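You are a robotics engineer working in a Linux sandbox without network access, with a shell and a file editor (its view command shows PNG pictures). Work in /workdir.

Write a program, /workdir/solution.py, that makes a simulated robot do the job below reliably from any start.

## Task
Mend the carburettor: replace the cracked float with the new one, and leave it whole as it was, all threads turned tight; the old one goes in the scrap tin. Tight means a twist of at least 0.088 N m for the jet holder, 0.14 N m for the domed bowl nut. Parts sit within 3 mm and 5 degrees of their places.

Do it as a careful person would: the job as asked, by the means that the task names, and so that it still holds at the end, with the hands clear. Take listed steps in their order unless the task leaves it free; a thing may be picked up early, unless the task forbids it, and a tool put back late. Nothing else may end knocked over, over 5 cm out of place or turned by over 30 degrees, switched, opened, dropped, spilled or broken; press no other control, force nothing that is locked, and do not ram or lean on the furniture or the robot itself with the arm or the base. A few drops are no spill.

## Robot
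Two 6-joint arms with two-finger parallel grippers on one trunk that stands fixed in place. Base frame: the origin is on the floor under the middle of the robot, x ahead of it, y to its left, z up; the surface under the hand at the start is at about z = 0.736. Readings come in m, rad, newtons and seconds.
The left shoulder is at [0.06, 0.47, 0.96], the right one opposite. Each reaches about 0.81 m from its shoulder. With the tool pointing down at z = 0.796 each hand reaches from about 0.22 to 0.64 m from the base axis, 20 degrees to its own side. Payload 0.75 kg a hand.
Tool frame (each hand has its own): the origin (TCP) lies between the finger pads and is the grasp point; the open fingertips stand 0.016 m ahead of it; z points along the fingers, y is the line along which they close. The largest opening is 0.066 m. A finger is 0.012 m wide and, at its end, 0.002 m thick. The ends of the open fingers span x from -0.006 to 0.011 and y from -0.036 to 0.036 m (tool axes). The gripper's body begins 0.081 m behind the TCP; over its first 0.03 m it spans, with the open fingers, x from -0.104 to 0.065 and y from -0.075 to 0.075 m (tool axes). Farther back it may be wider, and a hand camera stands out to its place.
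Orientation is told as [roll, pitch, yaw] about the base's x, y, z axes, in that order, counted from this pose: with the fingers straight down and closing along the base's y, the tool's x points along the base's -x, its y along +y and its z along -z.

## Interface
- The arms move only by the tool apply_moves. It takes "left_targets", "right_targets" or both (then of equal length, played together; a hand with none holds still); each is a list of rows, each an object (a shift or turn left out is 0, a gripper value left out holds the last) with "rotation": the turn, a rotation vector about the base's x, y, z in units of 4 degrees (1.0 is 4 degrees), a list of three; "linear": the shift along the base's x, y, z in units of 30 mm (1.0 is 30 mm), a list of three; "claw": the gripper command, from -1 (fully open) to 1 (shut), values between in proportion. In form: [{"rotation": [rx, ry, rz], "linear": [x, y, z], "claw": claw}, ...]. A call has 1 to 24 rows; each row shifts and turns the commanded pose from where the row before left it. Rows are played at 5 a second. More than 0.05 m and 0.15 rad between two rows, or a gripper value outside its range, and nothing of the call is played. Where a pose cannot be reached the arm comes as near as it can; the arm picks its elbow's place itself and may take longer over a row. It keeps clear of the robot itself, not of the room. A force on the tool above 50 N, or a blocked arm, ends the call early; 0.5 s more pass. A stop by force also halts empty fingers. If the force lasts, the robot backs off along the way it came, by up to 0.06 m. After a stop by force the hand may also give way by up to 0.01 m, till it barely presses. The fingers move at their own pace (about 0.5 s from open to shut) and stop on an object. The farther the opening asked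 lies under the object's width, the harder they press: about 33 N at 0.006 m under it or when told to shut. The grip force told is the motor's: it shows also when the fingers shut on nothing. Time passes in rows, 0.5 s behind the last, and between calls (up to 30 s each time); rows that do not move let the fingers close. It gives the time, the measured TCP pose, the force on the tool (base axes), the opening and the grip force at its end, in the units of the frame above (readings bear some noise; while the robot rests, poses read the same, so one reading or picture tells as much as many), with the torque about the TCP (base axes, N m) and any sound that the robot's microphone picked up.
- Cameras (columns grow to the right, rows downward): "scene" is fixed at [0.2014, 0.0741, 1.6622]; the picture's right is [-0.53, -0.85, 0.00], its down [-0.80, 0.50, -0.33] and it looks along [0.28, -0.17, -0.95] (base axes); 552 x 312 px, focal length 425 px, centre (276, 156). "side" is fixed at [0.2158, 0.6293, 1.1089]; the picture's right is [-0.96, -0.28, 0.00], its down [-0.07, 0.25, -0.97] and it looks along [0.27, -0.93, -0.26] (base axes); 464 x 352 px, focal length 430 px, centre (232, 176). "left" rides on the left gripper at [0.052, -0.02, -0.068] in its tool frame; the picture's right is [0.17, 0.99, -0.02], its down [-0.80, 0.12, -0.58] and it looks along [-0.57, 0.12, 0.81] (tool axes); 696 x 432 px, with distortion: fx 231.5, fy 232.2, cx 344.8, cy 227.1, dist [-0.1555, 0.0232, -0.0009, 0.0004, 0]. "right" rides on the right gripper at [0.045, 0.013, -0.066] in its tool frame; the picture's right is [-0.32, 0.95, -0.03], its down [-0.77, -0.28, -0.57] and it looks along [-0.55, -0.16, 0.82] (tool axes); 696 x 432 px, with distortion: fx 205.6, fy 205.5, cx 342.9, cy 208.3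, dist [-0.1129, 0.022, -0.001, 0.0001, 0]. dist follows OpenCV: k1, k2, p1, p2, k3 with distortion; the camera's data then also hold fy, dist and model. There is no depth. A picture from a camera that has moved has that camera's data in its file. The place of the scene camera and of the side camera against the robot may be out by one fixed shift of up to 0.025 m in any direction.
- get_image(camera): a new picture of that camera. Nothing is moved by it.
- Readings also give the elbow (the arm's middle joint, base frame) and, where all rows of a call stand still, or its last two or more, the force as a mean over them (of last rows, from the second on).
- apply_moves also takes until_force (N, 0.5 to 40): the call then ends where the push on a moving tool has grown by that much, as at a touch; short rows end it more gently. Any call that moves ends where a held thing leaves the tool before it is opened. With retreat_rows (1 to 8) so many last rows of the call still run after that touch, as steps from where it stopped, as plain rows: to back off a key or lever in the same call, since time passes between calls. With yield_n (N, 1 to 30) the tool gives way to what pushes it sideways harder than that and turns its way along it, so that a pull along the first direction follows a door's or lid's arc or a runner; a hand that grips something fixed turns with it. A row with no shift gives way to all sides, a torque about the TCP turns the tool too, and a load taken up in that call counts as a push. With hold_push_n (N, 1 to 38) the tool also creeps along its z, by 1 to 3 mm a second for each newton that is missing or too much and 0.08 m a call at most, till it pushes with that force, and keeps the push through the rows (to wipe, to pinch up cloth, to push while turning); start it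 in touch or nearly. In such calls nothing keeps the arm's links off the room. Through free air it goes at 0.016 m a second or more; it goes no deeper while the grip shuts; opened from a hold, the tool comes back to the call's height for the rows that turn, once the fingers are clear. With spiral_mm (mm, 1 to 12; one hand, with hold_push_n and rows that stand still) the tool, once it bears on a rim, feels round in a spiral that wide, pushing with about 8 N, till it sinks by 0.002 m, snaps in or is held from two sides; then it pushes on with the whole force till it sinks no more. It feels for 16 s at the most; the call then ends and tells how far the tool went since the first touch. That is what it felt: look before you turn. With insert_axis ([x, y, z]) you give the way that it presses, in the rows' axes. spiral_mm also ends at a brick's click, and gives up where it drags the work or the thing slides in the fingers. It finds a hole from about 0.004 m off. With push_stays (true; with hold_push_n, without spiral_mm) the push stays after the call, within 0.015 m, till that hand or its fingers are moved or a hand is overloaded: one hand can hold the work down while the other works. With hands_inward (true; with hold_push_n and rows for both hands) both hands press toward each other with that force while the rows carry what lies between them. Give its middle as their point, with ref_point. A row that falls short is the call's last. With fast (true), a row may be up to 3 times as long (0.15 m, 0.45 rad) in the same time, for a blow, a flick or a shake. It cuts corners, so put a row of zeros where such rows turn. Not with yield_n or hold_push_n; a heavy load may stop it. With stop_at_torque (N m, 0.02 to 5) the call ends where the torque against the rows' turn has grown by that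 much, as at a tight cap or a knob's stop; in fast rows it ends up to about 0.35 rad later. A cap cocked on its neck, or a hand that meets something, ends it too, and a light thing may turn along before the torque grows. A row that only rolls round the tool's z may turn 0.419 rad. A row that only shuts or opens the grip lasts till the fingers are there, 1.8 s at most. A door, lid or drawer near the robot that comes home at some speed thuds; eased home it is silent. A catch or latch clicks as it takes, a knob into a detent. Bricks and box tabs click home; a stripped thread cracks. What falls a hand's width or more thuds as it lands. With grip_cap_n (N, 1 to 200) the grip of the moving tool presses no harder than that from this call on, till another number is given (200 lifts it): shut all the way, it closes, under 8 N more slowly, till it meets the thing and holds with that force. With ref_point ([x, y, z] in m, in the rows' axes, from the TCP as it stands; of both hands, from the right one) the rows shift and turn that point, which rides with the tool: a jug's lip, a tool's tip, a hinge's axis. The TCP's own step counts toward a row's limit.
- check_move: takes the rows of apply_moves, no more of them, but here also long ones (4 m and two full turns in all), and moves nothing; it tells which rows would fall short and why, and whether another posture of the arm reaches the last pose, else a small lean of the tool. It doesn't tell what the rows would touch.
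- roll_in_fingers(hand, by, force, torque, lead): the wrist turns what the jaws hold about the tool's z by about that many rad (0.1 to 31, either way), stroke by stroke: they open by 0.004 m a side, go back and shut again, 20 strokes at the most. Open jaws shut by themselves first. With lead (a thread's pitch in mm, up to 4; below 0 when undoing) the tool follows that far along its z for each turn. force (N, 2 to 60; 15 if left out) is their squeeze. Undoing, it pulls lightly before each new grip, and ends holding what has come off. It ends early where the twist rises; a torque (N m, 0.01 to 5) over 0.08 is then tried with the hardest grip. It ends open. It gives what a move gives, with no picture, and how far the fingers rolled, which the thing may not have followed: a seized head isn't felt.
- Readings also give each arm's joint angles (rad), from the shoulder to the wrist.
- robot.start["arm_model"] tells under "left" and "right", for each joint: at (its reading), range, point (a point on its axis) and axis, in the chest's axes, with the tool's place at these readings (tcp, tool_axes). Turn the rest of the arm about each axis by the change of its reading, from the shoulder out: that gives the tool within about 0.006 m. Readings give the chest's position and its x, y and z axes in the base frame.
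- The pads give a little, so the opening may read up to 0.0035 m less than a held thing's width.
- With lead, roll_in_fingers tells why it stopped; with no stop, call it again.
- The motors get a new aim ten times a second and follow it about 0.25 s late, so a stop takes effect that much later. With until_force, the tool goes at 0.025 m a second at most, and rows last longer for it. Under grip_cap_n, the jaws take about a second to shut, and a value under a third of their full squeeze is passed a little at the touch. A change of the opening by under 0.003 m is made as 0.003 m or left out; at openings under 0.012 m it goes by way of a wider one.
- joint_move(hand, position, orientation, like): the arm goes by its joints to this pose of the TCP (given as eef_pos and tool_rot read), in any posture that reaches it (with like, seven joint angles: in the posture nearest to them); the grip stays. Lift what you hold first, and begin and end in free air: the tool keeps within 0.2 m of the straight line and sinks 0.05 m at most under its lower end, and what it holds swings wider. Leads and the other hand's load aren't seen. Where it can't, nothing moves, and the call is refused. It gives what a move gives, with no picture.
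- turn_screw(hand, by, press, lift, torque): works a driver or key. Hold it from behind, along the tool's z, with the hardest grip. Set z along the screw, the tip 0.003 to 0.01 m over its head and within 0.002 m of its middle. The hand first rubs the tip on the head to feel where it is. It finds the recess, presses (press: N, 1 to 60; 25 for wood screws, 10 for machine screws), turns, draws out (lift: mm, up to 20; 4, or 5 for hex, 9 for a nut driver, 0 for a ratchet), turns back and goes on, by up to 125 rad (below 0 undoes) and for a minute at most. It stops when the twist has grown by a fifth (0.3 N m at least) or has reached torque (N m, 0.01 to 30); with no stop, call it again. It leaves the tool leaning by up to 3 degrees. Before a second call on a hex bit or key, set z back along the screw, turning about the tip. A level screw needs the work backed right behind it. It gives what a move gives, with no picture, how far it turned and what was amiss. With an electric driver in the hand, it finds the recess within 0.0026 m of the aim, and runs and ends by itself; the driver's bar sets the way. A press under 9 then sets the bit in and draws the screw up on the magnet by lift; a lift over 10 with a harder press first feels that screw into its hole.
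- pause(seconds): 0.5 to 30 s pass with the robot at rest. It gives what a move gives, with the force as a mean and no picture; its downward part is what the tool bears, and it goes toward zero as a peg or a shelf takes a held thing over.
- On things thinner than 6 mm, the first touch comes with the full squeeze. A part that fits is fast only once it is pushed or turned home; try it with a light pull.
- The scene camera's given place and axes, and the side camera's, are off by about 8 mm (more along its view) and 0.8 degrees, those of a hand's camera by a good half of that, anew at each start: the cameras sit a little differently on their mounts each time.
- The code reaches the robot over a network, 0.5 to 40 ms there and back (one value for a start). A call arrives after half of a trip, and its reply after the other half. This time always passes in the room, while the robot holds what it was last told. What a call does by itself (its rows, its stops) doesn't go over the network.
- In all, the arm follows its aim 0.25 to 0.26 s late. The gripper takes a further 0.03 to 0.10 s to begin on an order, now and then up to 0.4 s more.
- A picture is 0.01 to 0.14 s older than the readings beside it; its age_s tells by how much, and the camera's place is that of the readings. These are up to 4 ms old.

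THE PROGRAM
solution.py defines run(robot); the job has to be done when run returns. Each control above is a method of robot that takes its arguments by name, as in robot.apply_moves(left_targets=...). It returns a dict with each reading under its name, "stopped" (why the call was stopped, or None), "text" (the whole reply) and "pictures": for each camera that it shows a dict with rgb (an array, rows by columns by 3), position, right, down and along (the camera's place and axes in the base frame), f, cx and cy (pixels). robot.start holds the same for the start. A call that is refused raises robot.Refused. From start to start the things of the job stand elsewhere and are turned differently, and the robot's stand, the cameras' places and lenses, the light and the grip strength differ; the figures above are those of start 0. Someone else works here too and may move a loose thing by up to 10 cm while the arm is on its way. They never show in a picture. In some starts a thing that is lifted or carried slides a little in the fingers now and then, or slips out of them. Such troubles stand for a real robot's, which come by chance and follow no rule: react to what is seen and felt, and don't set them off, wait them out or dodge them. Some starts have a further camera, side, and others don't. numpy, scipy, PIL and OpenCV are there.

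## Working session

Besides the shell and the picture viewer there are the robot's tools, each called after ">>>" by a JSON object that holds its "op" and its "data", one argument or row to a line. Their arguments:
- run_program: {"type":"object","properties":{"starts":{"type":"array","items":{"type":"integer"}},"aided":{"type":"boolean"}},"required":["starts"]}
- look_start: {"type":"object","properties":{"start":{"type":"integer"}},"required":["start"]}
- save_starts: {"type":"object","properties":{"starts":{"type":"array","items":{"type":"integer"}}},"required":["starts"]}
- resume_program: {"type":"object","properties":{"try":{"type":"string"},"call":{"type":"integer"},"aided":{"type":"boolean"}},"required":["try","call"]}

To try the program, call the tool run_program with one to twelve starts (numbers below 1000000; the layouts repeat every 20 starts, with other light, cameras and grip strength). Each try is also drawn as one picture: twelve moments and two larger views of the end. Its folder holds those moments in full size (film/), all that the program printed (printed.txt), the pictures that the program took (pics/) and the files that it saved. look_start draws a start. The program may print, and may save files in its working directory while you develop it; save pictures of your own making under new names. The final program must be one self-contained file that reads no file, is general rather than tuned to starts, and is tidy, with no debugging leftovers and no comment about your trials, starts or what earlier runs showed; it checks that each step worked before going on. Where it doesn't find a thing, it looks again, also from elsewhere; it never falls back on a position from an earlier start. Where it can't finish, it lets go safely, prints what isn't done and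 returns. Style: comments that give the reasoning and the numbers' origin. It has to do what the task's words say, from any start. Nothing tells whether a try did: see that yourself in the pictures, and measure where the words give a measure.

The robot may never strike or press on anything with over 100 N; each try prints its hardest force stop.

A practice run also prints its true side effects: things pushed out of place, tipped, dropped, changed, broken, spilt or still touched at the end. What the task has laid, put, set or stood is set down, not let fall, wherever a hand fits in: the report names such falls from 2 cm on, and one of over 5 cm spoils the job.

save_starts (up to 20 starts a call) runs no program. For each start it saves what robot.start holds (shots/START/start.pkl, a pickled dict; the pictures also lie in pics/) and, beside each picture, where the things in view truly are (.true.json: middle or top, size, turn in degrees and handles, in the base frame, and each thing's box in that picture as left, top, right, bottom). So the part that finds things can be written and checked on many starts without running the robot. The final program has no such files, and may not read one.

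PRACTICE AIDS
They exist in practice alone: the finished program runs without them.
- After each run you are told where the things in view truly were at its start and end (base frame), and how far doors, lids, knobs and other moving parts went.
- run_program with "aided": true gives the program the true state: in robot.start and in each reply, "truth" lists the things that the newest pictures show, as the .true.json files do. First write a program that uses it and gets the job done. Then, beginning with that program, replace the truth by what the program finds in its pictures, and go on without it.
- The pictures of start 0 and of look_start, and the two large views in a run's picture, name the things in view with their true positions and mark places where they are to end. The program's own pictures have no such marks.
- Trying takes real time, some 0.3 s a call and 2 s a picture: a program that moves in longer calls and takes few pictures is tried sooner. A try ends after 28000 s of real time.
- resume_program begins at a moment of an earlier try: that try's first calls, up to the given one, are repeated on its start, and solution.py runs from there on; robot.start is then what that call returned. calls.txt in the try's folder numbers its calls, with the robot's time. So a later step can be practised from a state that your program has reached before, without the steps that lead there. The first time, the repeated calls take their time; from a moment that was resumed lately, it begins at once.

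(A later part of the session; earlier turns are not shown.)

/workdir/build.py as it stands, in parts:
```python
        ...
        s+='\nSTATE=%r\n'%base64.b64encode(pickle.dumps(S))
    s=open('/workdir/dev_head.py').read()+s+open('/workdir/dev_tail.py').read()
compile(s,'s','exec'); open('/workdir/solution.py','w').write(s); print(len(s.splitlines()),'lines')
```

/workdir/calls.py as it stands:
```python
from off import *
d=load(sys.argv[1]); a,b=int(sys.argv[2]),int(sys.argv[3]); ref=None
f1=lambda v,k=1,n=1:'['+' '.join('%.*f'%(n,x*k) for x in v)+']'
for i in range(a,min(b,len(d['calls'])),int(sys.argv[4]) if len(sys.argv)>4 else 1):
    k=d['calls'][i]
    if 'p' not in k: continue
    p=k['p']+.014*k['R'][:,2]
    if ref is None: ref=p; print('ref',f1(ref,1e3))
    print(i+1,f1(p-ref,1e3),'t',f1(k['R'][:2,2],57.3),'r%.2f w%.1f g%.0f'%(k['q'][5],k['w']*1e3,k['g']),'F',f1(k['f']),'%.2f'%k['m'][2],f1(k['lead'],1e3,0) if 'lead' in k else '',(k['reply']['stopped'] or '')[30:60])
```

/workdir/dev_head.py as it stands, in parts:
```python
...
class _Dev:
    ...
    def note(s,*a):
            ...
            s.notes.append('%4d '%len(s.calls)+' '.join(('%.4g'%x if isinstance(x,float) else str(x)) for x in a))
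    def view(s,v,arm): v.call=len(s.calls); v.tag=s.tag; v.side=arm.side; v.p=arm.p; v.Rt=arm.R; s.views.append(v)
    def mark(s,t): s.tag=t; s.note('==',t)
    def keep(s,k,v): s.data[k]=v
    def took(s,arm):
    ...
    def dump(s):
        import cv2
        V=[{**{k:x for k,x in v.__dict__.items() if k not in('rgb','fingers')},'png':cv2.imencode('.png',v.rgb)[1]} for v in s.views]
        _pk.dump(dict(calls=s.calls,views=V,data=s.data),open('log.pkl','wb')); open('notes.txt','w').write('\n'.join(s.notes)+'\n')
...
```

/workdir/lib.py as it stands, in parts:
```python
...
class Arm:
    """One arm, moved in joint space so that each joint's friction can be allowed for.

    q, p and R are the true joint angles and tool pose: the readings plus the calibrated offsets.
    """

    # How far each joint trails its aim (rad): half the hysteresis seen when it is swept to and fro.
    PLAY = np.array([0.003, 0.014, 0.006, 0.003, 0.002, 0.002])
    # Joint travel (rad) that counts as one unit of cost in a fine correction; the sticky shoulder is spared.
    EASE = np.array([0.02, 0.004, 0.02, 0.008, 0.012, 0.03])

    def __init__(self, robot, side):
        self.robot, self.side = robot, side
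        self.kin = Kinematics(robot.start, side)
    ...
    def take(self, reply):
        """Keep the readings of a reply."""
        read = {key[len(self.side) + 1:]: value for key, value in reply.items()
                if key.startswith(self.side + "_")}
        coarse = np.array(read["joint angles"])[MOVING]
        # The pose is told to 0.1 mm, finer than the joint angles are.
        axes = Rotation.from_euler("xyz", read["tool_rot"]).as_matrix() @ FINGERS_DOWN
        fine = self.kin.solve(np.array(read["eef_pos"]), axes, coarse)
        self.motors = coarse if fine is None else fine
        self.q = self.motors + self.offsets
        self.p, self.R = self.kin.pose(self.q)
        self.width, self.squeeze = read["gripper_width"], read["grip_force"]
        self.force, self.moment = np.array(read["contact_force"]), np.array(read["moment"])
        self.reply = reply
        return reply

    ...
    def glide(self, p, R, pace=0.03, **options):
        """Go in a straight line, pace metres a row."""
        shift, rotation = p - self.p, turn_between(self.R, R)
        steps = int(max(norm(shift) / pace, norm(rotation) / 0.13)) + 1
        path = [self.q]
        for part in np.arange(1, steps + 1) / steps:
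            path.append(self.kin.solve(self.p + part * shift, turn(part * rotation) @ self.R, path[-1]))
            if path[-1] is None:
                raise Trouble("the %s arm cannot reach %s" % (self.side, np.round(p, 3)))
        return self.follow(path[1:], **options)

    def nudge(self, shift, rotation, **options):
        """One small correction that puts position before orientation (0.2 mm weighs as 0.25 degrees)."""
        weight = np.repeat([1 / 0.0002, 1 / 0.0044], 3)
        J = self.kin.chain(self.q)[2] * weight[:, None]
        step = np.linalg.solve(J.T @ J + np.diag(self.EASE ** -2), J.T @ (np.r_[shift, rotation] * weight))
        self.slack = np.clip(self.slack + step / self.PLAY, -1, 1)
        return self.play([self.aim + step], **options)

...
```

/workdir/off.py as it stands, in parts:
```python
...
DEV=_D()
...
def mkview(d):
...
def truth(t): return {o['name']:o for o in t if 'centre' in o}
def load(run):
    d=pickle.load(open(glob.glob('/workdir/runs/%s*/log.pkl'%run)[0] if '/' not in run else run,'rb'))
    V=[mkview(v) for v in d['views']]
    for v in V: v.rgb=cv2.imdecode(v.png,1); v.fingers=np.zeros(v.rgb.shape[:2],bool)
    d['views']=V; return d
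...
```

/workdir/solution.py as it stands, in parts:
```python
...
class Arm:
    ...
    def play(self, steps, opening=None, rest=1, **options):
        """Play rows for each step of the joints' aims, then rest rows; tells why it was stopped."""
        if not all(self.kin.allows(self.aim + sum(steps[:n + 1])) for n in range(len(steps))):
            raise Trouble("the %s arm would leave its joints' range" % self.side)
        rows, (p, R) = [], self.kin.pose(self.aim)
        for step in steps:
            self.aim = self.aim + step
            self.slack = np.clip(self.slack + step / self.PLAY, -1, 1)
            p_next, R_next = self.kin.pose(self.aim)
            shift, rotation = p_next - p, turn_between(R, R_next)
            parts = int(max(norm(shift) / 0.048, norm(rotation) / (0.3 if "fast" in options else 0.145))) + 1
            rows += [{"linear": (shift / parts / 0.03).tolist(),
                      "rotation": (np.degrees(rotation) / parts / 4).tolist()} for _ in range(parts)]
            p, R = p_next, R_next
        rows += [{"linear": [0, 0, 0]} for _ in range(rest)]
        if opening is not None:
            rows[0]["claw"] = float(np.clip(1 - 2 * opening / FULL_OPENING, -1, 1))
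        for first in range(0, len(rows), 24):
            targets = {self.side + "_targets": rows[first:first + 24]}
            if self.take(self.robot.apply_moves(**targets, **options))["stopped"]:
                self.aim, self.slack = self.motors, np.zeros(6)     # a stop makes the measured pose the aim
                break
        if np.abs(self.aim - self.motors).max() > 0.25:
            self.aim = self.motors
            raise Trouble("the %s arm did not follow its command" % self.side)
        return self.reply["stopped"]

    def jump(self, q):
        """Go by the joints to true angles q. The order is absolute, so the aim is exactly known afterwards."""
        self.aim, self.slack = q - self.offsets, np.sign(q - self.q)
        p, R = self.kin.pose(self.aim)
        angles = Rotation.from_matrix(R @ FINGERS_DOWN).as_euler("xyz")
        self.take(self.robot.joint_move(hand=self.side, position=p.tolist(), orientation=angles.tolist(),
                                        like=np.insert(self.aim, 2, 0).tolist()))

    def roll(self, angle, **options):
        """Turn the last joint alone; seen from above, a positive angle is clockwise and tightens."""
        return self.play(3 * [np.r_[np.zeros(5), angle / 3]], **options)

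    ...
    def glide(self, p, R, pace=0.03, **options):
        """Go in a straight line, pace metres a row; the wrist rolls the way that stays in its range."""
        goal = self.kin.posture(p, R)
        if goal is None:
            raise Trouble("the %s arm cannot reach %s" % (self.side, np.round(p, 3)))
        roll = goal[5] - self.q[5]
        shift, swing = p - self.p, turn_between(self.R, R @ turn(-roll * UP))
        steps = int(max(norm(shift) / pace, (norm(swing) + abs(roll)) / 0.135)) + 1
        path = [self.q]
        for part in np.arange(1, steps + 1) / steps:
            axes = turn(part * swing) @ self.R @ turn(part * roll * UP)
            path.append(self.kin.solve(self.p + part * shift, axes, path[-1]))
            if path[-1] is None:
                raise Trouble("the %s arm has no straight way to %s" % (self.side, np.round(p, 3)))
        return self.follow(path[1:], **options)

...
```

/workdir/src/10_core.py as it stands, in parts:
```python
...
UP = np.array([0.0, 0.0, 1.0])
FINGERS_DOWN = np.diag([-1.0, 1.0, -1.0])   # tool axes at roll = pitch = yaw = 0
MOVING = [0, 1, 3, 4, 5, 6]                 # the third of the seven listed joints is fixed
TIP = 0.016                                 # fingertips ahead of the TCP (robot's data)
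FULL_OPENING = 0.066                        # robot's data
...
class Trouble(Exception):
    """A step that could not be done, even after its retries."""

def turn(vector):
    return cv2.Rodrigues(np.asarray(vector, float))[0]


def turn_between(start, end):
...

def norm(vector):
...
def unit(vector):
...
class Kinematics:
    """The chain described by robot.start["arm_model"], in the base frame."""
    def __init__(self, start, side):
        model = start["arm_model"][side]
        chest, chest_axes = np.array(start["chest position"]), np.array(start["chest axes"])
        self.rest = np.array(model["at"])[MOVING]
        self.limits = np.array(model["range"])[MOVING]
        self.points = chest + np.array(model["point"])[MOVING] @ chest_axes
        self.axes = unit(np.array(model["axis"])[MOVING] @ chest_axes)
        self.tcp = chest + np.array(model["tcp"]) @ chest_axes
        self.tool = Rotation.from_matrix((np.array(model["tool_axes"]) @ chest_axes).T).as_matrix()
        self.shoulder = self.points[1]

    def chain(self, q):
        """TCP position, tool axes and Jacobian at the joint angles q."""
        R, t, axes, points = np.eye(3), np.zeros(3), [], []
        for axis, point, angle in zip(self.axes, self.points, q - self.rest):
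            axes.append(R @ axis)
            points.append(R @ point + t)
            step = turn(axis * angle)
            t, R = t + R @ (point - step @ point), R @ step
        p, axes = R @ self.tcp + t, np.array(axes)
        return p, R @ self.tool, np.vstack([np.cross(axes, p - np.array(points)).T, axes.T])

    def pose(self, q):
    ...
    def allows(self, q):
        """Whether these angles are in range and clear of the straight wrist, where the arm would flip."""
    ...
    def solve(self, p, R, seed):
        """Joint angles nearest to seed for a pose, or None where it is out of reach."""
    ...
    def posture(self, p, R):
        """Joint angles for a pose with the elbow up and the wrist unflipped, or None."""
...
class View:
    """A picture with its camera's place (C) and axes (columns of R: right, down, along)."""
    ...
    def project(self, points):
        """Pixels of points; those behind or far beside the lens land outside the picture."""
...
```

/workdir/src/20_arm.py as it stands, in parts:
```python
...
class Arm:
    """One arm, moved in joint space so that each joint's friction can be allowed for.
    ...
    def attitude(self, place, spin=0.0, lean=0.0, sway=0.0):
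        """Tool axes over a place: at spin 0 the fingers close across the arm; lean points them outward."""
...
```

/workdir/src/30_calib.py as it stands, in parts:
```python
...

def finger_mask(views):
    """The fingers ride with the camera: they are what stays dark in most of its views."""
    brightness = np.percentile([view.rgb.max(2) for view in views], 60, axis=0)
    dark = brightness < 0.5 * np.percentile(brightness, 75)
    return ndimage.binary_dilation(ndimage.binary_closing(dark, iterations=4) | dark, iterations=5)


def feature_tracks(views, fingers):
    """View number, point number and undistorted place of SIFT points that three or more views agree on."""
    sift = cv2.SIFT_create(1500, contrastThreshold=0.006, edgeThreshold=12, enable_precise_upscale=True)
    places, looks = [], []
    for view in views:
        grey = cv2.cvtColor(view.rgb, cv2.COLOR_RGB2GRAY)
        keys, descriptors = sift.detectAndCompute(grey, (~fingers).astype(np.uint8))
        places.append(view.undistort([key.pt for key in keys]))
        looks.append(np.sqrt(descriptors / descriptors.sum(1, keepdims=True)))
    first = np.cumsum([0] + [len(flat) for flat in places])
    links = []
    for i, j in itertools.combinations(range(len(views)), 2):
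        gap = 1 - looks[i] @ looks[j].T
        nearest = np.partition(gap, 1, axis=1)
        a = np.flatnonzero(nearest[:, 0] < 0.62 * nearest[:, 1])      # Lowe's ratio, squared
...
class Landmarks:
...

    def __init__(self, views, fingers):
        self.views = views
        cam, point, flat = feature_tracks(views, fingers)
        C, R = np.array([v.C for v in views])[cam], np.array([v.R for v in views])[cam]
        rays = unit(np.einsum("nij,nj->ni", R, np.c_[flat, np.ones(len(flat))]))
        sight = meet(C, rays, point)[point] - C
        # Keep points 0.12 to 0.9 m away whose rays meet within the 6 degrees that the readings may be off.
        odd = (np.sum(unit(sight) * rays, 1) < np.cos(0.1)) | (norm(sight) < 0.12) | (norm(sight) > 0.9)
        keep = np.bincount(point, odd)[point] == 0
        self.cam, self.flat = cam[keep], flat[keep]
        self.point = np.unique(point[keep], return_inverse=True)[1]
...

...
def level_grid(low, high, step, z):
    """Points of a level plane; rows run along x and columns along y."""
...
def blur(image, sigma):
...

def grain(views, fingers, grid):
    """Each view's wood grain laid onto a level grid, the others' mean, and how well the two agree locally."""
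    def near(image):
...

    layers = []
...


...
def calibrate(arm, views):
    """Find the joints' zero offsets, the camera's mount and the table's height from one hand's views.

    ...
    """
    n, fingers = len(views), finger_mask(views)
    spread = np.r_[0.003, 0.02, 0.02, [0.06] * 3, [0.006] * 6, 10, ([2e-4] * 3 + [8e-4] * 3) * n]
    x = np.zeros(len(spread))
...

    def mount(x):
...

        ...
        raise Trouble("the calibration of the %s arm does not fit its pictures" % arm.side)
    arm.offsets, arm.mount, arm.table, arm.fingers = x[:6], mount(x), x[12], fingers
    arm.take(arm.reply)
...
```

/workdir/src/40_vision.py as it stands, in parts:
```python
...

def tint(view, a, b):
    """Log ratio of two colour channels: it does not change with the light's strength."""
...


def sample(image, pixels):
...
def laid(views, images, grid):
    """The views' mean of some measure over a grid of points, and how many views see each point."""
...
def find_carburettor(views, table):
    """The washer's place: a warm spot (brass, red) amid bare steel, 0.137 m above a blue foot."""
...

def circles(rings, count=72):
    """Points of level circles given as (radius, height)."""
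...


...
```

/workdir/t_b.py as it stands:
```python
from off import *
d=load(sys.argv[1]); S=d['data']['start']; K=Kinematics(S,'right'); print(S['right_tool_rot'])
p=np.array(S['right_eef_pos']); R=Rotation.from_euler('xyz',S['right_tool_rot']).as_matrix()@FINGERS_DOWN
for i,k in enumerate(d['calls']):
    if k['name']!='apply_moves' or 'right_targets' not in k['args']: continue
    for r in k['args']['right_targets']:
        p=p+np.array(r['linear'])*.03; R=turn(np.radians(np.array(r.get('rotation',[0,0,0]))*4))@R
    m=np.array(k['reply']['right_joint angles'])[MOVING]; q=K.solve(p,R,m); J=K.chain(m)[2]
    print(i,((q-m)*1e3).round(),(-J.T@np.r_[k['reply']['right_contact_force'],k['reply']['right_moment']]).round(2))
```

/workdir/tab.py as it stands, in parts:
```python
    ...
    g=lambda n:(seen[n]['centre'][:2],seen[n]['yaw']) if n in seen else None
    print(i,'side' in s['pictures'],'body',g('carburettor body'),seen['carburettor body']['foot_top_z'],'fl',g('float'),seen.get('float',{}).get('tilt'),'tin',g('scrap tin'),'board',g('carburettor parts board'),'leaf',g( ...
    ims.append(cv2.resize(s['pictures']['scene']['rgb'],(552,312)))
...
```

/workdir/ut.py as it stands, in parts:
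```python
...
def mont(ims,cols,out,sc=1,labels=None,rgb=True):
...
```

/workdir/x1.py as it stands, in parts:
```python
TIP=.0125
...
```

View /tmp/a.png

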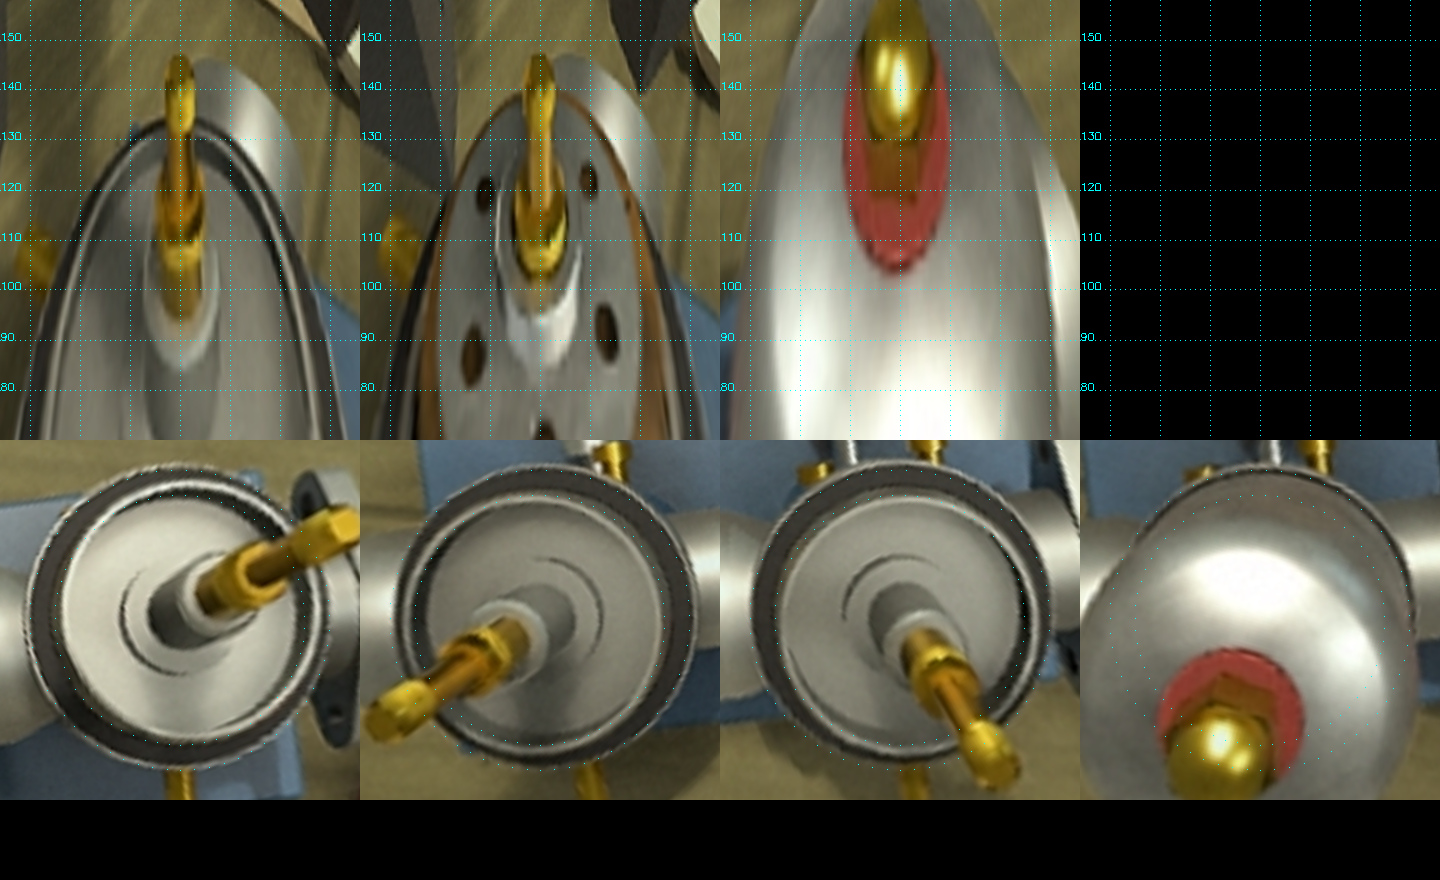

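```bash
cd /workdir && python3 - <<'EOF'
s=open('/workdir/src/40_vision.py').read()
open('/workdir/old_vision.py','w').write(s)
a=s.index('def circles(')
s=s[:a]+'''def circles(rings, count=36):
    """Points of level circles given as (radius, height)."""
    angle = np.arange(count) * 2 * np.pi / count
    return np.vstack([np.c_[r * np.cos(angle), r * np.sin(angle), np.full(count, h)] for r, h in rings])


def cover(view, solids):
    """Mask of what convex solids, given by their corners, hide in a view."""
    mask = np.zeros(view.rgb.shape[:2], np.uint8)
    for corners in solids:
        pixels = view.project(corners)
        cv2.fillConvexPoly(mask, cv2.convexHull(pixels[pixels[:, 0] > -999].round().astype(np.int32)), 1)
    return mask > 0


def finger_solids(width):
    """The two fingers in the tool frame, as short pieces because the lens bends straight edges."""
    slices = [np.array([(x, side * (width / 2 + y), z) for x in (x0, x1) for y in (-0.0015, thick)])
              for side in (-1, 1) for z, x0, x1, thick in FINGER]
    return [np.vstack(slices[n:n + 2]) for n in range(len(slices)) if (n + 1) % len(FINGER)]


def measure(view, quality):
    """A picture of one quality, scaled so that a clear edge is a step of about 1."""
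    red, green, blue = np.moveaxis(np.log(blur(view.rgb, 0.6) + 12), 2, 0)
    image = {"red": lambda: (red - green) / 0.3,
             "brass": lambda: ((red + green) / 2 - blue) / 0.4,
             "not red": lambda: (2 * green - red - blue) / 0.6,
             "grey": lambda: (blue - red) / 0.2,
             "light": lambda: blue / 0.4,
             "dark": lambda: -red / 0.4,
             "any": lambda: np.dstack([green, 2.5 * (red - green), 2.5 * (blue - green)]) / 0.4}[quality]()
    image[view.hidden] = np.nan
    return image


ROUND = circles([(1, 0)], 48)


def silhouette(view, centres, rings, facing):
    """For solids of stacked rings at these centres: the outline's points and whether each one is used.

    facing is the least cosine between a point's outward direction and the way to the camera.
    """
    radius, height = np.transpose(rings)
    to_camera = view.C - centres
    toward = to_camera @ ROUND.T
    growth = to_camera[:, 2, None, None] / (to_camera[:, 2, None, None] - height)
    ring = np.argmax(growth * radius - (growth - 1) * toward[:, :, None], axis=2)
    points = centres[:, None] + radius[ring][:, :, None] * ROUND + height[ring][:, :, None] * UP
    return points, toward >= facing * norm(to_camera[:, :2])[:, None] - 1e-9


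def search(view, rims, centre, radius):
    """The place within radius of centre where the rims fit the picture best, and how well (0 to 1)."""
    step = 0.0012
    places = level_grid(centre[:2] - radius, centre[:2] + radius, step, centre[2]).reshape(-1, 3)
    places = places[norm(places - centre) <= radius]
    scores = np.zeros(len(places))
    for rings, quality, facing in rims:
        image = measure(view, quality)
        for first in range(0, len(places), 8000):
            points, used = silhouette(view, places[first:first + 8000], rings, facing)
            points, used, outward = points[:, ::2], used[:, ::2], ROUND[::2] * 1.2 * step
            fall = sample(image, view.project(points - outward)) - sample(image, view.project(points + outward))
            fall = np.where(used, np.clip(norm(fall) - 0.15 if fall.ndim == 3 else fall, -1, 1), np.nan)
            scores[first:first + 8000] += np.nansum(fall, 1) / np.maximum(np.isfinite(fall).sum(1), 0.6 * used.sum(1))
    return places, scores / len(rims)


def fit(views, rims, centre, spread, reach=0.003):
    """Move and widen the rims till they lie where the pictures fall off most steeply.

    spread tells how well x, y, z and the radius are known beforehand.
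    Gives the centre and the share of the visible outline that lies on an edge.
    """
    images = [[measure(view, quality) for _, quality, _ in rims] for view in views]
    x, spread = np.zeros(4), np.array(spread)
    for narrowing in (1, 0.7, 0.5, 0.35, 0.35):
        rows = []
        for view, pictures in zip(views, images):
            pixel = norm(centre - view.C) / view.K[0, 0]
            span = max(2.5, narrowing * reach / pixel)
            along = np.arange(-span - 1, span + 1.01, 0.125) * pixel
            for (rings, _, facing), image in zip(rims, pictures):
                (points,), (used,) = silhouette(view, (centre + x[:3])[None], rings, facing)
                line = sample(image, view.project(points[:, None] + (x[3] + along)[:, None] * ROUND[:, None]))
                fall = line[:, :-16] - line[:, 16:]
                fall = norm(fall) if fall.ndim == 3 else fall
                used = used & np.isfinite(fall[:, fall.shape[1] // 2])
                fall = np.nan_to_num(fall)
                edge = along[fall.argmax(1) + 8]
                sight = view.C - points
                J = np.c_[ROUND[:, :2], -np.sum(sight * ROUND, 1) / sight[:, 2], np.ones(len(ROUND))]
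                rows.append(np.c_[J / pixel, (edge + J @ x) / pixel, np.clip(fall.max(1) / 0.6, 0, 1),
                                  np.full(len(J), 0.4 * span)][used])
                DEV.rim(view, points[used], ROUND[used], x[3], edge[used], fall.max(1)[used], narrowing)  #dev
        rows = np.vstack(rows)
        J, (seen, strength, tolerance) = rows[:, :4], rows[:, 4:].T
        for _ in range(4):
            weight = (strength / (1 + ((seen - J @ x) / tolerance) ** 2)) ** 2
            x = np.linalg.solve(J.T * weight @ J + np.diag(spread ** -2.0), J.T * weight @ seen)
    DEV.fitted(x)  #dev
    return centre + x[:3], np.sum((np.abs(seen - J @ x) < 1.5) & (strength > 0.4)) / max(len(J), 8)
'''
s=s.replace('''def tint(view''','''# Slices through a finger, measured in the hand camera: z, least x, greatest x, thickness.
FINGER = [(0.0165, -0.004, 0.010, 0.005), (0.0, -0.008, 0.014, 0.016), (-0.02, -0.014, 0.019, 0.030),
          (-0.04, -0.020, 0.024, 0.040), (-0.06, -0.026, 0.026, 0.045)]


def tint(view''')
open('/workdir/src/40_vision.py','w').write(s)
EOF
cat > t_fit.py <<'EOF'
import off; from off import *
REC=[]
def _rim(view,pts,n,dr,edge,st,nar):
    if nar==1 and REC and REC[-1][-1]!=1: REC.clear()
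    REC.append((view,pts,n,dr,edge,st,nar))
off.DEV.rim=_rim
X=[0]
off.DEV.fitted=lambda x:X.__setitem__(0,x)
def draw(v,nr,size=290):
    R=[r for r in REC if r[0] is v][-nr:]; P=np.vstack([v.project(r[1]) for r in R]); 
    if not len(P): return np.zeros((size,size,3))
    c=(P.min(0)+P.max(0))/2; n=int(max(50,np.ptp(P,axis=0).max()*1.4)); S=size/n
    rgb=v.rgb.copy(); e=v.hidden^ndimage.binary_erosion(v.hidden); rgb[e]=(0,120,255)
    im=cv2.resize(cv2.getRectSubPix(rgb,(n,n),tuple(map(float,np.clip(c,0,[695,431])))),(size,size),interpolation=cv2.INTER_CUBIC)
    for _,pts,nn,dr,edge,st,_ in R:
        for p,q,s in zip(v.project(pts+dr*nn),v.project(pts+(dr+edge)[:,None]*nn),st):
            cv2.circle(im,tuple(((p-c+n/2)*S).astype(int)),1,(0,255,0),-1)
            if s>.24: cv2.circle(im,tuple(((q-c+n/2)*S).astype(int)),1,(255,0,255),-1)
    return im
def hide(v,extra=()): v.hidden=cover(v,[v.p+s@v.Rt.T for s in finger_solids(v.width)]+list(extra)); return v
if __name__=='__main__':
    s=.96
    RIMS=dict(nut=[([(7.5,0),(7.5,8),(6.3,10.5),(4.8,13),(2.2,15)],'brass',-1)],
      jet=[([(8.8,0),(8.8,9.3)],'brass',-1)],
      washer=[([(10.4,0),(10.4,3)],'red',-1)],
      baffle=[([(18.6,0),(18.6,2.5)],'any',-1),([(18.6,0),(18.6,2.5)],'grey',-1)],
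      float=[([(22,0),(22.6,1.5),(22.6,15.5),(22,17)],'any',-1),([(8.2,17)],'dark',-1)],
      bowl=[([(28.6,0),(28.3,38),(26,44),(21,48),(12,50)],'any',-1)],
      stud=[([(3,137),(3,145),(2.2,146)],'brass',-1)],
      stud2=[([(3,138),(3,145),(2.2,146)],'not red',-1)],
      gasket=[([(29.7,84)],'dark',-.2),([(25.7,85),(25,90)],'light',-.2)])
    RIMS={k:[(np.array(r)*s/1e3,q,f) for r,q,f in v] for k,v in RIMS.items()}
    D={r:load(r) for r in ('012','016')}; c=D['016']['data']['state']['c']; T=D['016']['data']['state']['table']; foot=c-UP*.1365*s
    ims=[];lab=[]
    for r,call,name,z in [('012',26,'nut',None),('012',50,'nut',T+.008),('012',65,'washer',c[2]-.0015),('012',65,'stud2',0),('012',82,'washer',c[2]-.0015),('012',182,'bowl',-.031),('012',233,'bowl',T),('012',257,'stud',0),('012',257,'gasket',0),('016',110,'jet',None),('016',145,'jet',T),('016',209,'baffle',-.018),('016',252,'baffle',T),('016',320,'float',-.024),('016',356,'float',T),('016',377,'stud',0),('016',384,'stud',0),('016',391,'stud',0),('016',391,'gasket',0),('016',377,'gasket',0)]:
        v=hide([v for v in D[r]['views'] if v.call==call][0])
        g=foot if z==0 else v.p-UP*.016 if z is None else v.p+UP*z if z<0 else np.r_[v.p[:2],z]
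        t=time.time(); P,S=search(v,RIMS[name],g,.1 if z and z>0 else .01); t=time.time()-t; b=P[S.argmax()]; s2=S[norm(P-b)>.008].max()
        p,sh=fit([v],RIMS[name],b,[.003,.003,1e-5,.0003])
        print(call,name,'score %.2f/%.2f %.1fs'%(S.max(),s2,t),((p-g)*1e3).round(1),'dr %.2f share %.2f'%(X[0][3]*1e3,sh)); ims.append(draw(v,len(RIMS[name]))); lab.append('%d %s'%(call,name))
    mont(ims,5,'/tmp/a.png',labels=lab)
EOF
python3 t_fit.py
```

```text
26 nut score 0.28/0.18 0.0s [-0.8  1.5  0. ] dr -0.01 share 1.00
50 nut score 1.00/0.31 0.1s [-0.7  0.   0. ] dr -0.02 share 0.90
65 washer score 1.00/0.76 0.1s [-1.1 -0.5 -0. ] dr -0.31 share 1.00
65 stud2 score 1.00/0.23 0.0s [-1.5 -0.   0. ] dr -0.13 share 1.00
82 washer score 0.76/0.63 0.1s [-28.   31.3   0. ] dr 0.01 share 0.79
182 bowl score 0.87/0.69 0.0s [-7.4 -0.1 -0. ] dr -0.30 share 0.58
233 bowl score 0.96/0.52 0.1s [-0.1  0.5 -0. ] dr -0.45 share 1.00
257 stud score 0.98/0.55 0.0s [-10.   3.  -0.] dr 0.07 share 0.75
257 gasket score 0.90/0.20 0.0s [-0.6 -0.3  0. ] dr 0.17 share 0.98
110 jet score 0.39/0.32 0.0s [3.8 8.  0. ] dr -0.03 share 0.48
145 jet score 0.99/0.37 0.1s [-1.   2.3 -0. ] dr 0.00 share 0.92
209 baffle score 0.55/0.35 0.0s [0.2 0.6 0. ] dr 0.03 share 0.84
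252 baffle score 1.00/0.51 0.2s [-9.3  0.3  0. ] dr 0.35 share 1.00
320 float score 0.85/0.34 0.0s [2.  2.9 0. ] dr -0.17 share 0.67
356 float score 0.99/0.48 0.2s [ 0.9  4.6 -0. ] dr -0.18 share 0.95
377 stud score 0.92/0.85 0.0s [-0.2 -1.8 -0. ] dr -0.22 share 1.00
384 stud score 0.92/0.87 0.0s [-1.2  1.1 -0. ] dr -0.14 share 0.88
391 stud score 0.89/0.49 0.0s [-2.3 -0.7 -0. ] dr -0.09 share 0.88
391 gasket score 0.97/0.13 0.0s [-0.8  0.3  0. ] dr 0.10 share 0.94
377 gasket score 0.97/0.08 0.0s [-1.3 -0.2  0. ] dr 0.01 share 0.85
```

View /tmp/a.png

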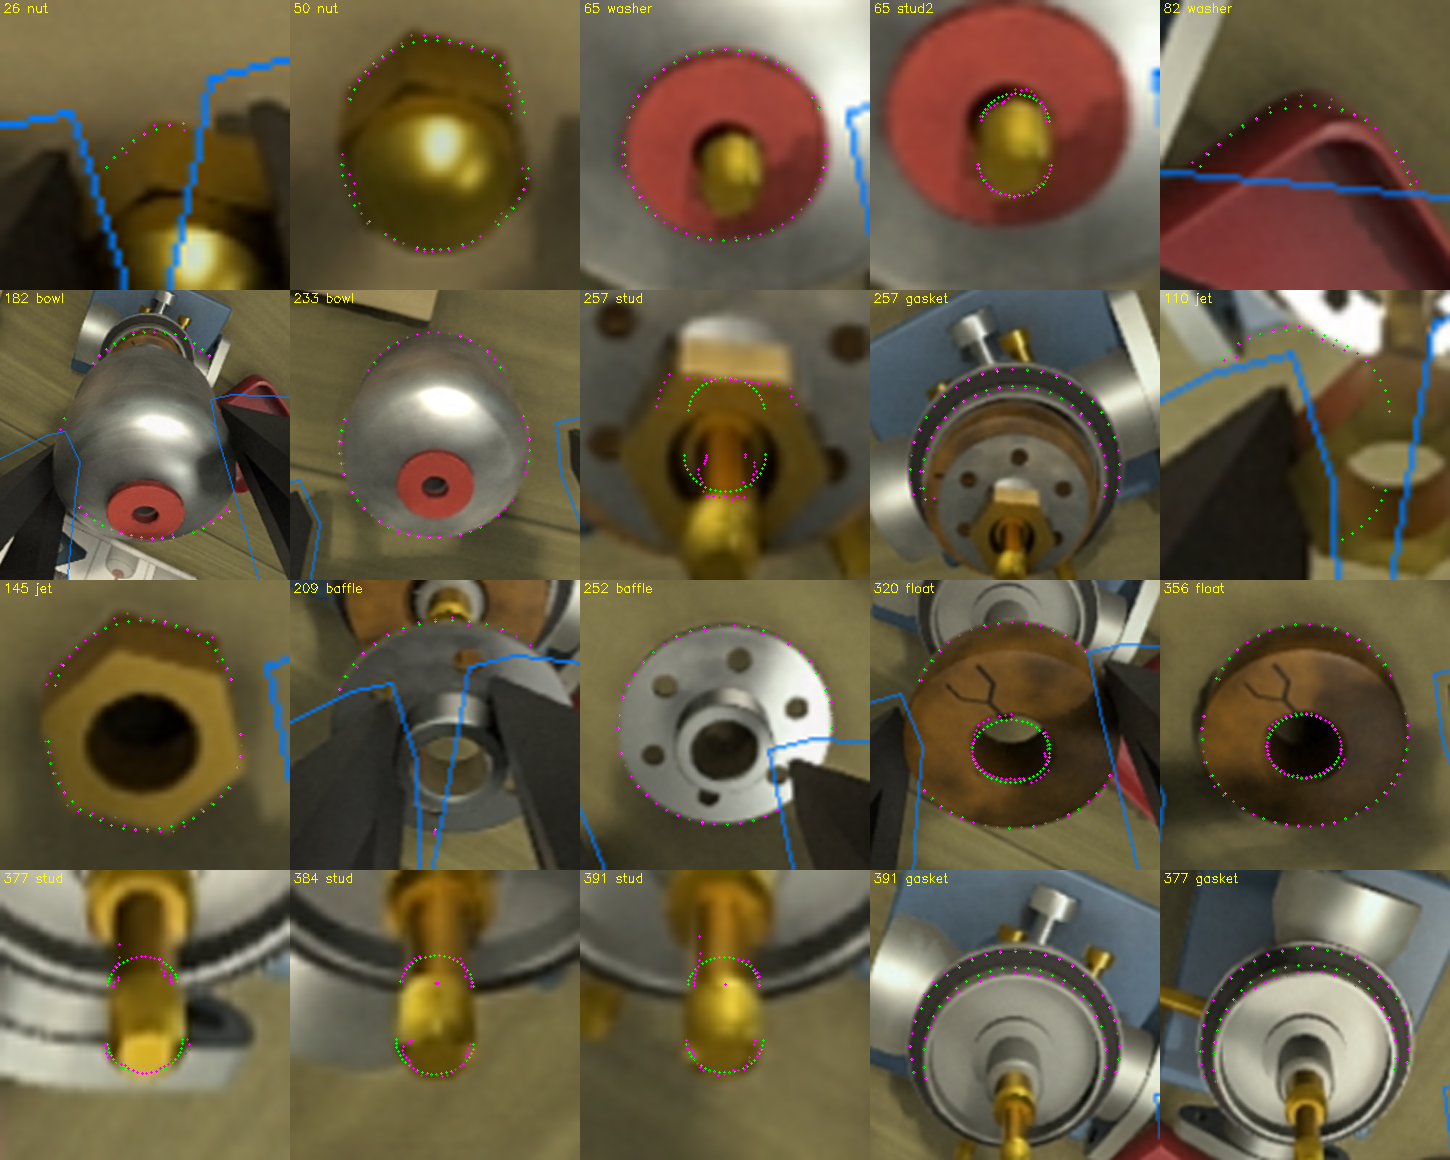

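```bash
cd /workdir && cat > t_r.py <<'EOF'
from off import *
for i in range(20):
    S=pickle.load(open('shots/%d/start.pkl'%i,'rb')); import json; T={}
    for f in glob.glob('shots/%d/**/*.true.json'%i,recursive=True):
        j=json.load(open(f)); j=j if isinstance(j,list) else [x for v in j.values() if isinstance(v,list) for x in v if isinstance(x,dict)]
        T.update(truth(j))
    A={s:Arm(types.SimpleNamespace(start=S),s) for s in ('right','left')}
    c=np.array(T['carburettor body']['centre']); top=T['carburettor body']['foot_top_z'][1]; out=[]
    for name in ('carburettor body','scrap tin','float'):
        if name not in T: out.append('   -'); continue
        o=''
        for s,a in A.items():
            p=np.r_[T[name]['centre'][:2],top+.035]
            for lean in range(0,61,5):
                q=a.kin.posture(p,a.attitude(p,0,np.radians(lean)))
                if q is not None and q[2]>.55: break
            o+=' %s%2d'%(s[0],lean)
        out.append(name[:5]+'%s'%(np.array(T[name]['centre'][:2])*100).round().astype(int)+o)
    print(i,*out)
EOF
python3 t_r.py
```

```text
0 carbu[42 -6] r 0 l20 scrap[49  6] r35 l10 float[ 27 -25] r 0 l55
1 carbu[44 -5] r 0 l20 scrap[47 12] r40 l 0 float[ 37 -17] r 0 l40
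2 carbu[34  0] r 0 l 0 scrap[48  7] r35 l 5 float[ 40 -26] r 0 l60
3 carbu[33  3] r 0 l 0 scrap[38 20] r55 l 0 float[ 29 -18] r 0 l35
4 carbu[ 37 -11] r 0 l25 scrap[39  4] r15 l 0 float[ 32 -29] r 0 l60
5 carbu[32 -8] r 0 l10 scrap[38  7] r15 l 0 float[ 29 -24] r 0 l55
6 carbu[32 -9] r 0 l15 scrap[36  9] r20 l 0 float[ 28 -25] r 0 l55
7 carbu[34  2] r 0 l 0 scrap[47  8] r35 l 0 float[ 37 -18] r 0 l45
8 carbu[37  1] r 0 l 0 scrap[44 18] r55 l 0 float[ 40 -22] r 0 l60
9 carbu[ 33 -11] r 0 l20 scrap[43  7] r25 l 0 float[ 39 -26] r 0 l60
10 carbu[34 -5] r 0 l 5 scrap[45  4] r20 l 5 float[ 31 -19] r 0 l40
11 carbu[38 -2] r 0 l 5 scrap[45 13] r45 l 0 float[ 37 -19] r 0 l45
12 carbu[39 -8] r 0 l20 scrap[41  6] r20 l 0 float[ 28 -21] r 0 l40
13 carbu[48 -7] r 0 l35 scrap[46  8] r30 l 0 float[ 45 -29] r 0 l60
14 carbu[37  7] r15 l 0 scrap[47 20] r60 l 0 float[ 35 -15] r 0 l35
15 carbu[ 37 -16] r 0 l35 scrap[40 -2] r 0 l10 float[ 35 -29] r 0 l60
16 carbu[36 -6] r 0 l15 scrap[45  8] r30 l 0 float[ 29 -30] r 0 l60
17 carbu[31 14] r25 l 0 scrap[34 28] r60 l 0 float[33 -2] r 0 l 0
18 carbu[33  0] r 0 l 0 scrap[51  5] r35 l15 float[ 38 -32] r 0 l60
19 carbu[33 -7] r 0 l10 scrap[46  4] r25 l 5 float[ 31 -34] r 0 l60
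```

```bash
cd /workdir && cat > t_r.py <<'EOF'
from off import *
ims=[]
for f in sorted(glob.glob('runs/006*/cal.pkl')):
    d=pickle.load(open(f,'rb')); o=[]
    for side in ('right','left'):
        V=[mkview(v) for v in d[side]['views']]; v=V[0]; v.C,v.R=d[side]['mount']
        b=np.percentile([x.rgb.max(2) for x in V[:12]],60,axis=0); dark=b<.6*np.percentile(b,75)
        g=level_grid((-.01,-.046),(.02,.046),.0002,TIP); m=ndimage.binary_opening(sample(dark.astype(np.float32),v.project(g))>.5,iterations=2); P=g[m]
        t=[max(P[P[:,1]*s>0],key=lambda p:p[0]-abs(p[1])) for s in (-1,1)]
        o.append('%s mid %s len %.1f ang %.3f'%(side,(t[0]+t[1])[:2]*500,norm(t[1]-t[0])*1e3,np.arctan2(*(t[1]-t[0])[:2])))
        ims.append(np.nan_to_num(sample(b.astype(np.float32),v.project(g)))*1.3*(1-.5*m))
    print(f[14:16],*o)
mont(ims,4,'/tmp/a.png',.6)
EOF
python3 t_r.py
```

```text
13 right mid [ 6.5 -0.1] len 69.4 ang 0.003 left mid [6.9 0.4] len 66.8 ang -0.009
17 right mid [7.8 0.4] len 66.8 ang 0.012 left mid [7.6 0.3] len 67.0 ang -0.012
2/ right mid [7.4 0.7] len 67.8 ang 0.006 left mid [7.2 0.3] len 67.0 ang 0.000
21 right mid [7.6 0.8] len 67.6 ang 0.006 left mid [6.7 0.7] len 67.8 ang 0.003
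28 right mid [8.  0.7] len 67.4 ang 0.000 left mid [7.5 0.1] len 67.4 ang -0.015
35 right mid [7.2 0.4] len 67.2 ang 0.000 left mid [7.4 0.3] len 68.6 ang 0.006
38 right mid [ 3.2 -0.3] len 68.9 ang 0.099 left mid [7.  0.5] len 68.2 ang -0.006
50 right mid [7.5 1.1] len 67.0 ang 0.009 left mid [7.  0.7] len 67.8 ang -0.006
```

View /tmp/a.png

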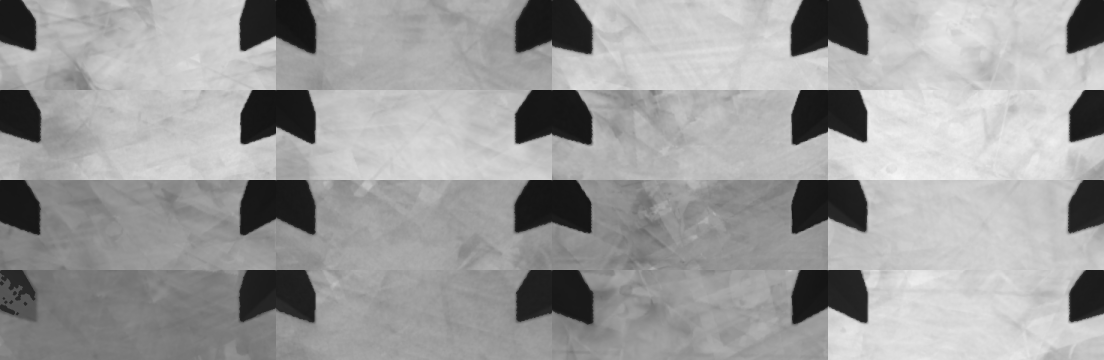

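```bash
cd /workdir && cat > src/20_arm.py <<'EOF'
# ---------------------------------------------------------------- one arm

class Arm:
    """One arm, moved in joint space so that each joint's friction can be allowed for.

    q and R are the true joint angles and tool axes: the readings plus the calibrated offsets.
    p is the point that is steered: between the fingertips, or the underside of what they hold.
    """

    # How far each joint trails its aim (rad): half the hysteresis seen when it is swept to and fro.
    PLAY = np.array([0.003, 0.014, 0.006, 0.003, 0.002, 0.002])
    # Joint travel (rad) that counts as one unit of cost in a fine correction; the sticky shoulder is spared.
    EASE = np.array([0.02, 0.004, 0.02, 0.008, 0.012, 0.03])
    STIFFNESS = 1500.0                      # N for each metre that the aim lies below what the tool bears on

    def __init__(self, robot, side):
        self.robot, self.side = robot, side
        self.kin = Kinematics(robot.start, side)
        self.offsets, self.tip, self.table = np.zeros(6), TIP, None
        self.load, self.point = None, np.zeros(3)
        self.take(robot.start)
        self.aim = self.motors              # what the motors are told, as joint angles
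        self.slack = np.zeros(6)            # -1..1: on which side of its play each joint stands
        camera = View(robot.start["pictures"][side])
        self.mount = self.R.T @ (camera.C - self.p), self.R.T @ camera.R
        self.carry(None)

    def take(self, reply):
        """Keep the readings of a reply."""
        read = {key[len(self.side) + 1:]: value for key, value in reply.items()
                if key.startswith(self.side + "_")}
        coarse = np.array(read["joint angles"])[MOVING]
        # The pose is told to 0.1 mm, finer than the joint angles are.
        axes = Rotation.from_euler("xyz", read["tool_rot"]).as_matrix() @ FINGERS_DOWN
        fine = self.kin.solve(np.array(read["eef_pos"]), axes, coarse)
        self.motors = coarse if fine is None else fine
        self.q = self.motors + self.offsets
        self.tcp, self.R = self.kin.pose(self.q)
        self.p = self.tcp + self.R @ self.point
        self.width, self.squeeze = read["gripper_width"], read["grip_force"]
        self.force, self.moment = np.array(read["contact_force"]), np.array(read["moment"])
        self.reply = reply
        DEV.took(self)  #dev
        return reply

    def carry(self, part):
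        """From now on steer this part, which the fingers have centred between them (None: the fingertips)."""
        self.load = part
        self.point = UP * self.tip if part is None else self.R.T @ (part.place - self.tcp) * [1, 0, 1]
        self.p = self.tcp + self.R @ self.point

    def look(self):
        view = View(self.robot.get_image(camera=self.side)["pictures"][self.side])
        view.motors = self.motors
        view.C, view.R = self.tcp + self.R @ self.mount[0], self.R @ self.mount[1]
        solids = [self.tcp + corners @ self.R.T for corners in finger_solids(self.width)]
        if self.load:
            solids.append(self.p + circles([(self.load.radius + 0.002, h) for h in (0, self.load.height)]))
        view.hidden = cover(view, solids)
        DEV.view(view, self)  #dev
        return view

    def attitude(self, place, spin=0.0, lean=0.0):
        """Tool axes over a place. At spin 0 the fingers close across the arm and lean points them outward;
        they always close along a level line, so a part keeps level under any spin."""
        heading = np.arctan2(*(place - self.kin.shoulder)[1::-1])
        return turn(UP * (heading + spin)) @ turn([0, -lean, 0]) @ FINGERS_DOWN

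    def posture(self, p, R):
        return self.kin.posture(p - R @ self.point, R)

    def play(self, steps, opening=None, rest=1, **options):
        """Play rows for each step of the joints' aims, then rest rows; tells why it was stopped."""
        if not all(self.kin.allows(self.aim + sum(steps[:n + 1])) for n in range(len(steps))):
            raise Trouble("the %s arm would leave its joints' range" % self.side)
        rows, (p, R) = [], self.kin.pose(self.aim)
        for step in steps:
            self.aim = self.aim + step
            self.slack = np.clip(self.slack + step / self.PLAY, -1, 1)
            p_next, R_next = self.kin.pose(self.aim)
            shift, rotation = p_next - p, turn_between(R, R_next)
            parts = int(max(norm(shift) / 0.048, norm(rotation) / (0.3 if "fast" in options else 0.145))) + 1
            rows += [{"linear": (shift / parts / 0.03).tolist(),
                      "rotation": (np.degrees(rotation) / parts / 4).tolist()} for _ in range(parts)]
            p, R = p_next, R_next
        rows += [{"linear": [0, 0, 0]} for _ in range(rest)]
        if opening is not None:
            rows[0]["claw"] = float(np.clip(1 - 2 * opening / FULL_OPENING, -1, 1))
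        for first in range(0, len(rows), 24):
            targets = {self.side + "_targets": rows[first:first + 24]}
            if self.take(self.robot.apply_moves(**targets, **options))["stopped"]:
                self.aim, self.slack = self.motors, np.zeros(6)     # a stop makes the measured pose the aim
                DEV.note("STOP", self.reply["stopped"])  #dev
                break
        if np.abs(self.aim - self.motors).max() > 0.3:
            self.aim = self.motors
            raise Trouble("the %s arm did not follow its command" % self.side)
        if self.load and self.width < self.load.width - 0.005:      # the pads give 3.5 mm at most
            raise Slipped("the %s slipped out of the fingers" % self.load.name)
        return self.reply["stopped"]

    def jump(self, p, R):
        """Go by the joints. The order is absolute, so the aim is exactly known afterwards."""
        q = self.posture(p, R)
        self.aim, self.slack = q - self.offsets, np.sign(q - self.q)
        p, R = self.kin.pose(self.aim)
        angles = Rotation.from_matrix(R @ FINGERS_DOWN).as_euler("xyz")
        self.take(self.robot.joint_move(hand=self.side, position=p.tolist(), orientation=angles.tolist(),
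                                        like=np.insert(self.aim, 2, 0).tolist()))

    def glide(self, p, R, pace=0.02, **options):
        """Go in a straight line, pace metres a row; the wrist rolls the way that stays in its range."""
        goal = self.posture(p, R)
        if goal is None:
            raise Trouble("the %s arm cannot reach %s" % (self.side, np.round(p, 3)))
        roll = goal[5] - self.q[5]
        shift, swing = p - self.p, turn_between(self.R, R @ turn(-roll * UP))
        count = int(max(norm(shift) / pace, (norm(swing) + abs(roll)) / 0.135)) + 1
        steps, q, slack = [], self.q, self.slack
        for part in np.arange(1, count + 1) / count:
            axes = turn(part * swing) @ self.R @ turn(part * roll * UP)
            last, q = q, self.kin.solve(self.p + part * shift - axes @ self.point, axes, q)
            if q is None:
                raise Trouble("the %s arm has no straight way to %s" % (self.side, np.round(p, 3)))
            # A joint that reverses gets its play taken up as it sets off.
            before, slack = slack, np.clip(slack + (q - last) / (0.6 * self.PLAY), -1, 1)
            steps.append(q - last + self.PLAY * (slack - before))
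        return self.play(steps, **options)

    def roll(self, angle, **options):
        """Turn the last joint alone; seen from above, a positive angle is clockwise and tightens."""
        pieces = int(abs(angle) / 2) + 1
        return self.play(pieces * [np.r_[np.zeros(5), angle / pieces]], **options)

    def nudge(self, shift, R):
        """One small correction that puts position before orientation (0.2 mm weighs as 0.25 degrees)."""
        lead = (self.kin.pose(self.aim)[0] - self.kin.pose(self.motors)[0]) * LEVEL
        if norm(lead) > 0.006:              # something holds the tool: about 3 N sideways is enough
            shift = shift - unit(lead) * max(shift @ unit(lead), 0)
        weight = np.repeat([1 / 0.0002, 1 / 0.0044], 3)
        J = self.kin.chain(self.q)[2]
        J[:3] += np.cross(J[3:].T, self.p - self.tcp).T
        J, wish = J * weight[:, None], np.r_[shift, 0.4 * turn_between(self.R, R)] * weight
        return self.play([np.linalg.solve(J.T @ J + np.diag(self.EASE ** -2), J.T @ wish)])

    def settle(self, p, R, within=0.0006, height=0.0015):
        """Correct by halves (whole corrections overshoot) until that near, sideways and in height."""
        for _ in range(25):
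            error = p - self.p
            if (norm(error[:2]) < within and abs(error[2]) < max(height, within)
                    and norm(turn_between(self.R, R)) < max(0.012, 8 * within)):
                return True
            self.nudge(0.5 * error, R)
        return False

    def steady(self, **options):
        """Rest with the shoulder's and elbow's aims mid-play, where the motors' jitter cannot shift them."""
        return self.play([-0.6 * self.PLAY * self.slack * [0, 1, 1, 0, 0, 0]], rest=2, **options)

    def creep(self, p, R, step=0.002, limit=3.5):
        """Go up or down to p in small corrected steps. False if more than limit newtons resist."""
        way, dragging, resisted = np.sign(p[2] - self.p[2]), [2.0], 0
        for _ in range(int(2 * abs(p[2] - self.p[2]) / step) + 40):
            error, before = p - self.p, self.p[2]
            if way * error[2] < 0.0005:
                return True
            stride = min(step * np.clip(1.6 - norm(error[:2]) / 0.0012, 0.4, 1), max(0.7 * abs(error[2]), 0.0008))
            self.nudge(0.5 * error * LEVEL + way * stride * UP, R)
            push = -way * self.force[2]
            if way * (self.p[2] - before) > 0.0008:
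                dragging.append(min(push, 5.0))                 # what friction alone makes the force read
            excess = push - np.median(dragging)
            resisted = resisted + 1 if excess > limit else 0
            if resisted >= 2 or excess > 2.5 * limit:
                break
        return False

    def bear(self, force, R):
        """Press down with about that force on what the tool rests on or grips."""
        start = self.p[2]
        for _ in range(12):
            excess = self.force[2] - force
            if abs(excess) < 1.5 or abs(self.p[2] - start) > 0.001:
                break
            self.nudge(UP * np.clip(0.8 * excess / self.STIFFNESS, -0.004, 0.004), R)

    def grip(self, force):
        self.play([], opening=0, rest=4, grip_cap_n=force)

    def release(self, opening):
        self.carry(None)
        self.play([], opening=opening, rest=2)
EOF
python3 - <<'EOF'
s=open('/workdir/src/10_core.py').read()
s=s.replace('TIP = 0.016                                 # fingertips ahead of the TCP (robot\'s data)','TIP = 0.014                                 # fingertips ahead of the TCP, as the hand cameras show them')
s=s.replace('FINGERS_DOWN = ','LEVEL = np.array([1.0, 1.0, 0.0])           # keeps the level part of a vector\nFINGERS_DOWN = ',1)
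s=s.replace('''def turn(vector)''','''class Slipped(Trouble):
    """The fingers no longer hold their load."""


def turn(vector)''')
open('/workdir/src/10_core.py','w').write(s)
s=open('/workdir/src/30_calib.py').read()
a=s.index('def finger_mask'); b=s.index('def feature_tracks')
s=s[:a]+s[b:]
s=s.replace('(views, fingers)','(views)').replace('views, fingers, ','views, ').replace('~fingers','~view.hidden').replace('(self, views, fingers)','(self, views)')
s=s.replace("n, fingers = len(views), finger_mask(views)\n","""n = len(views)
    # The gripper rides with the camera: besides the fingers, it is what stays dark in most views.
    brightness = np.percentile([view.rgb.max(2) for view in views], 60, axis=0)
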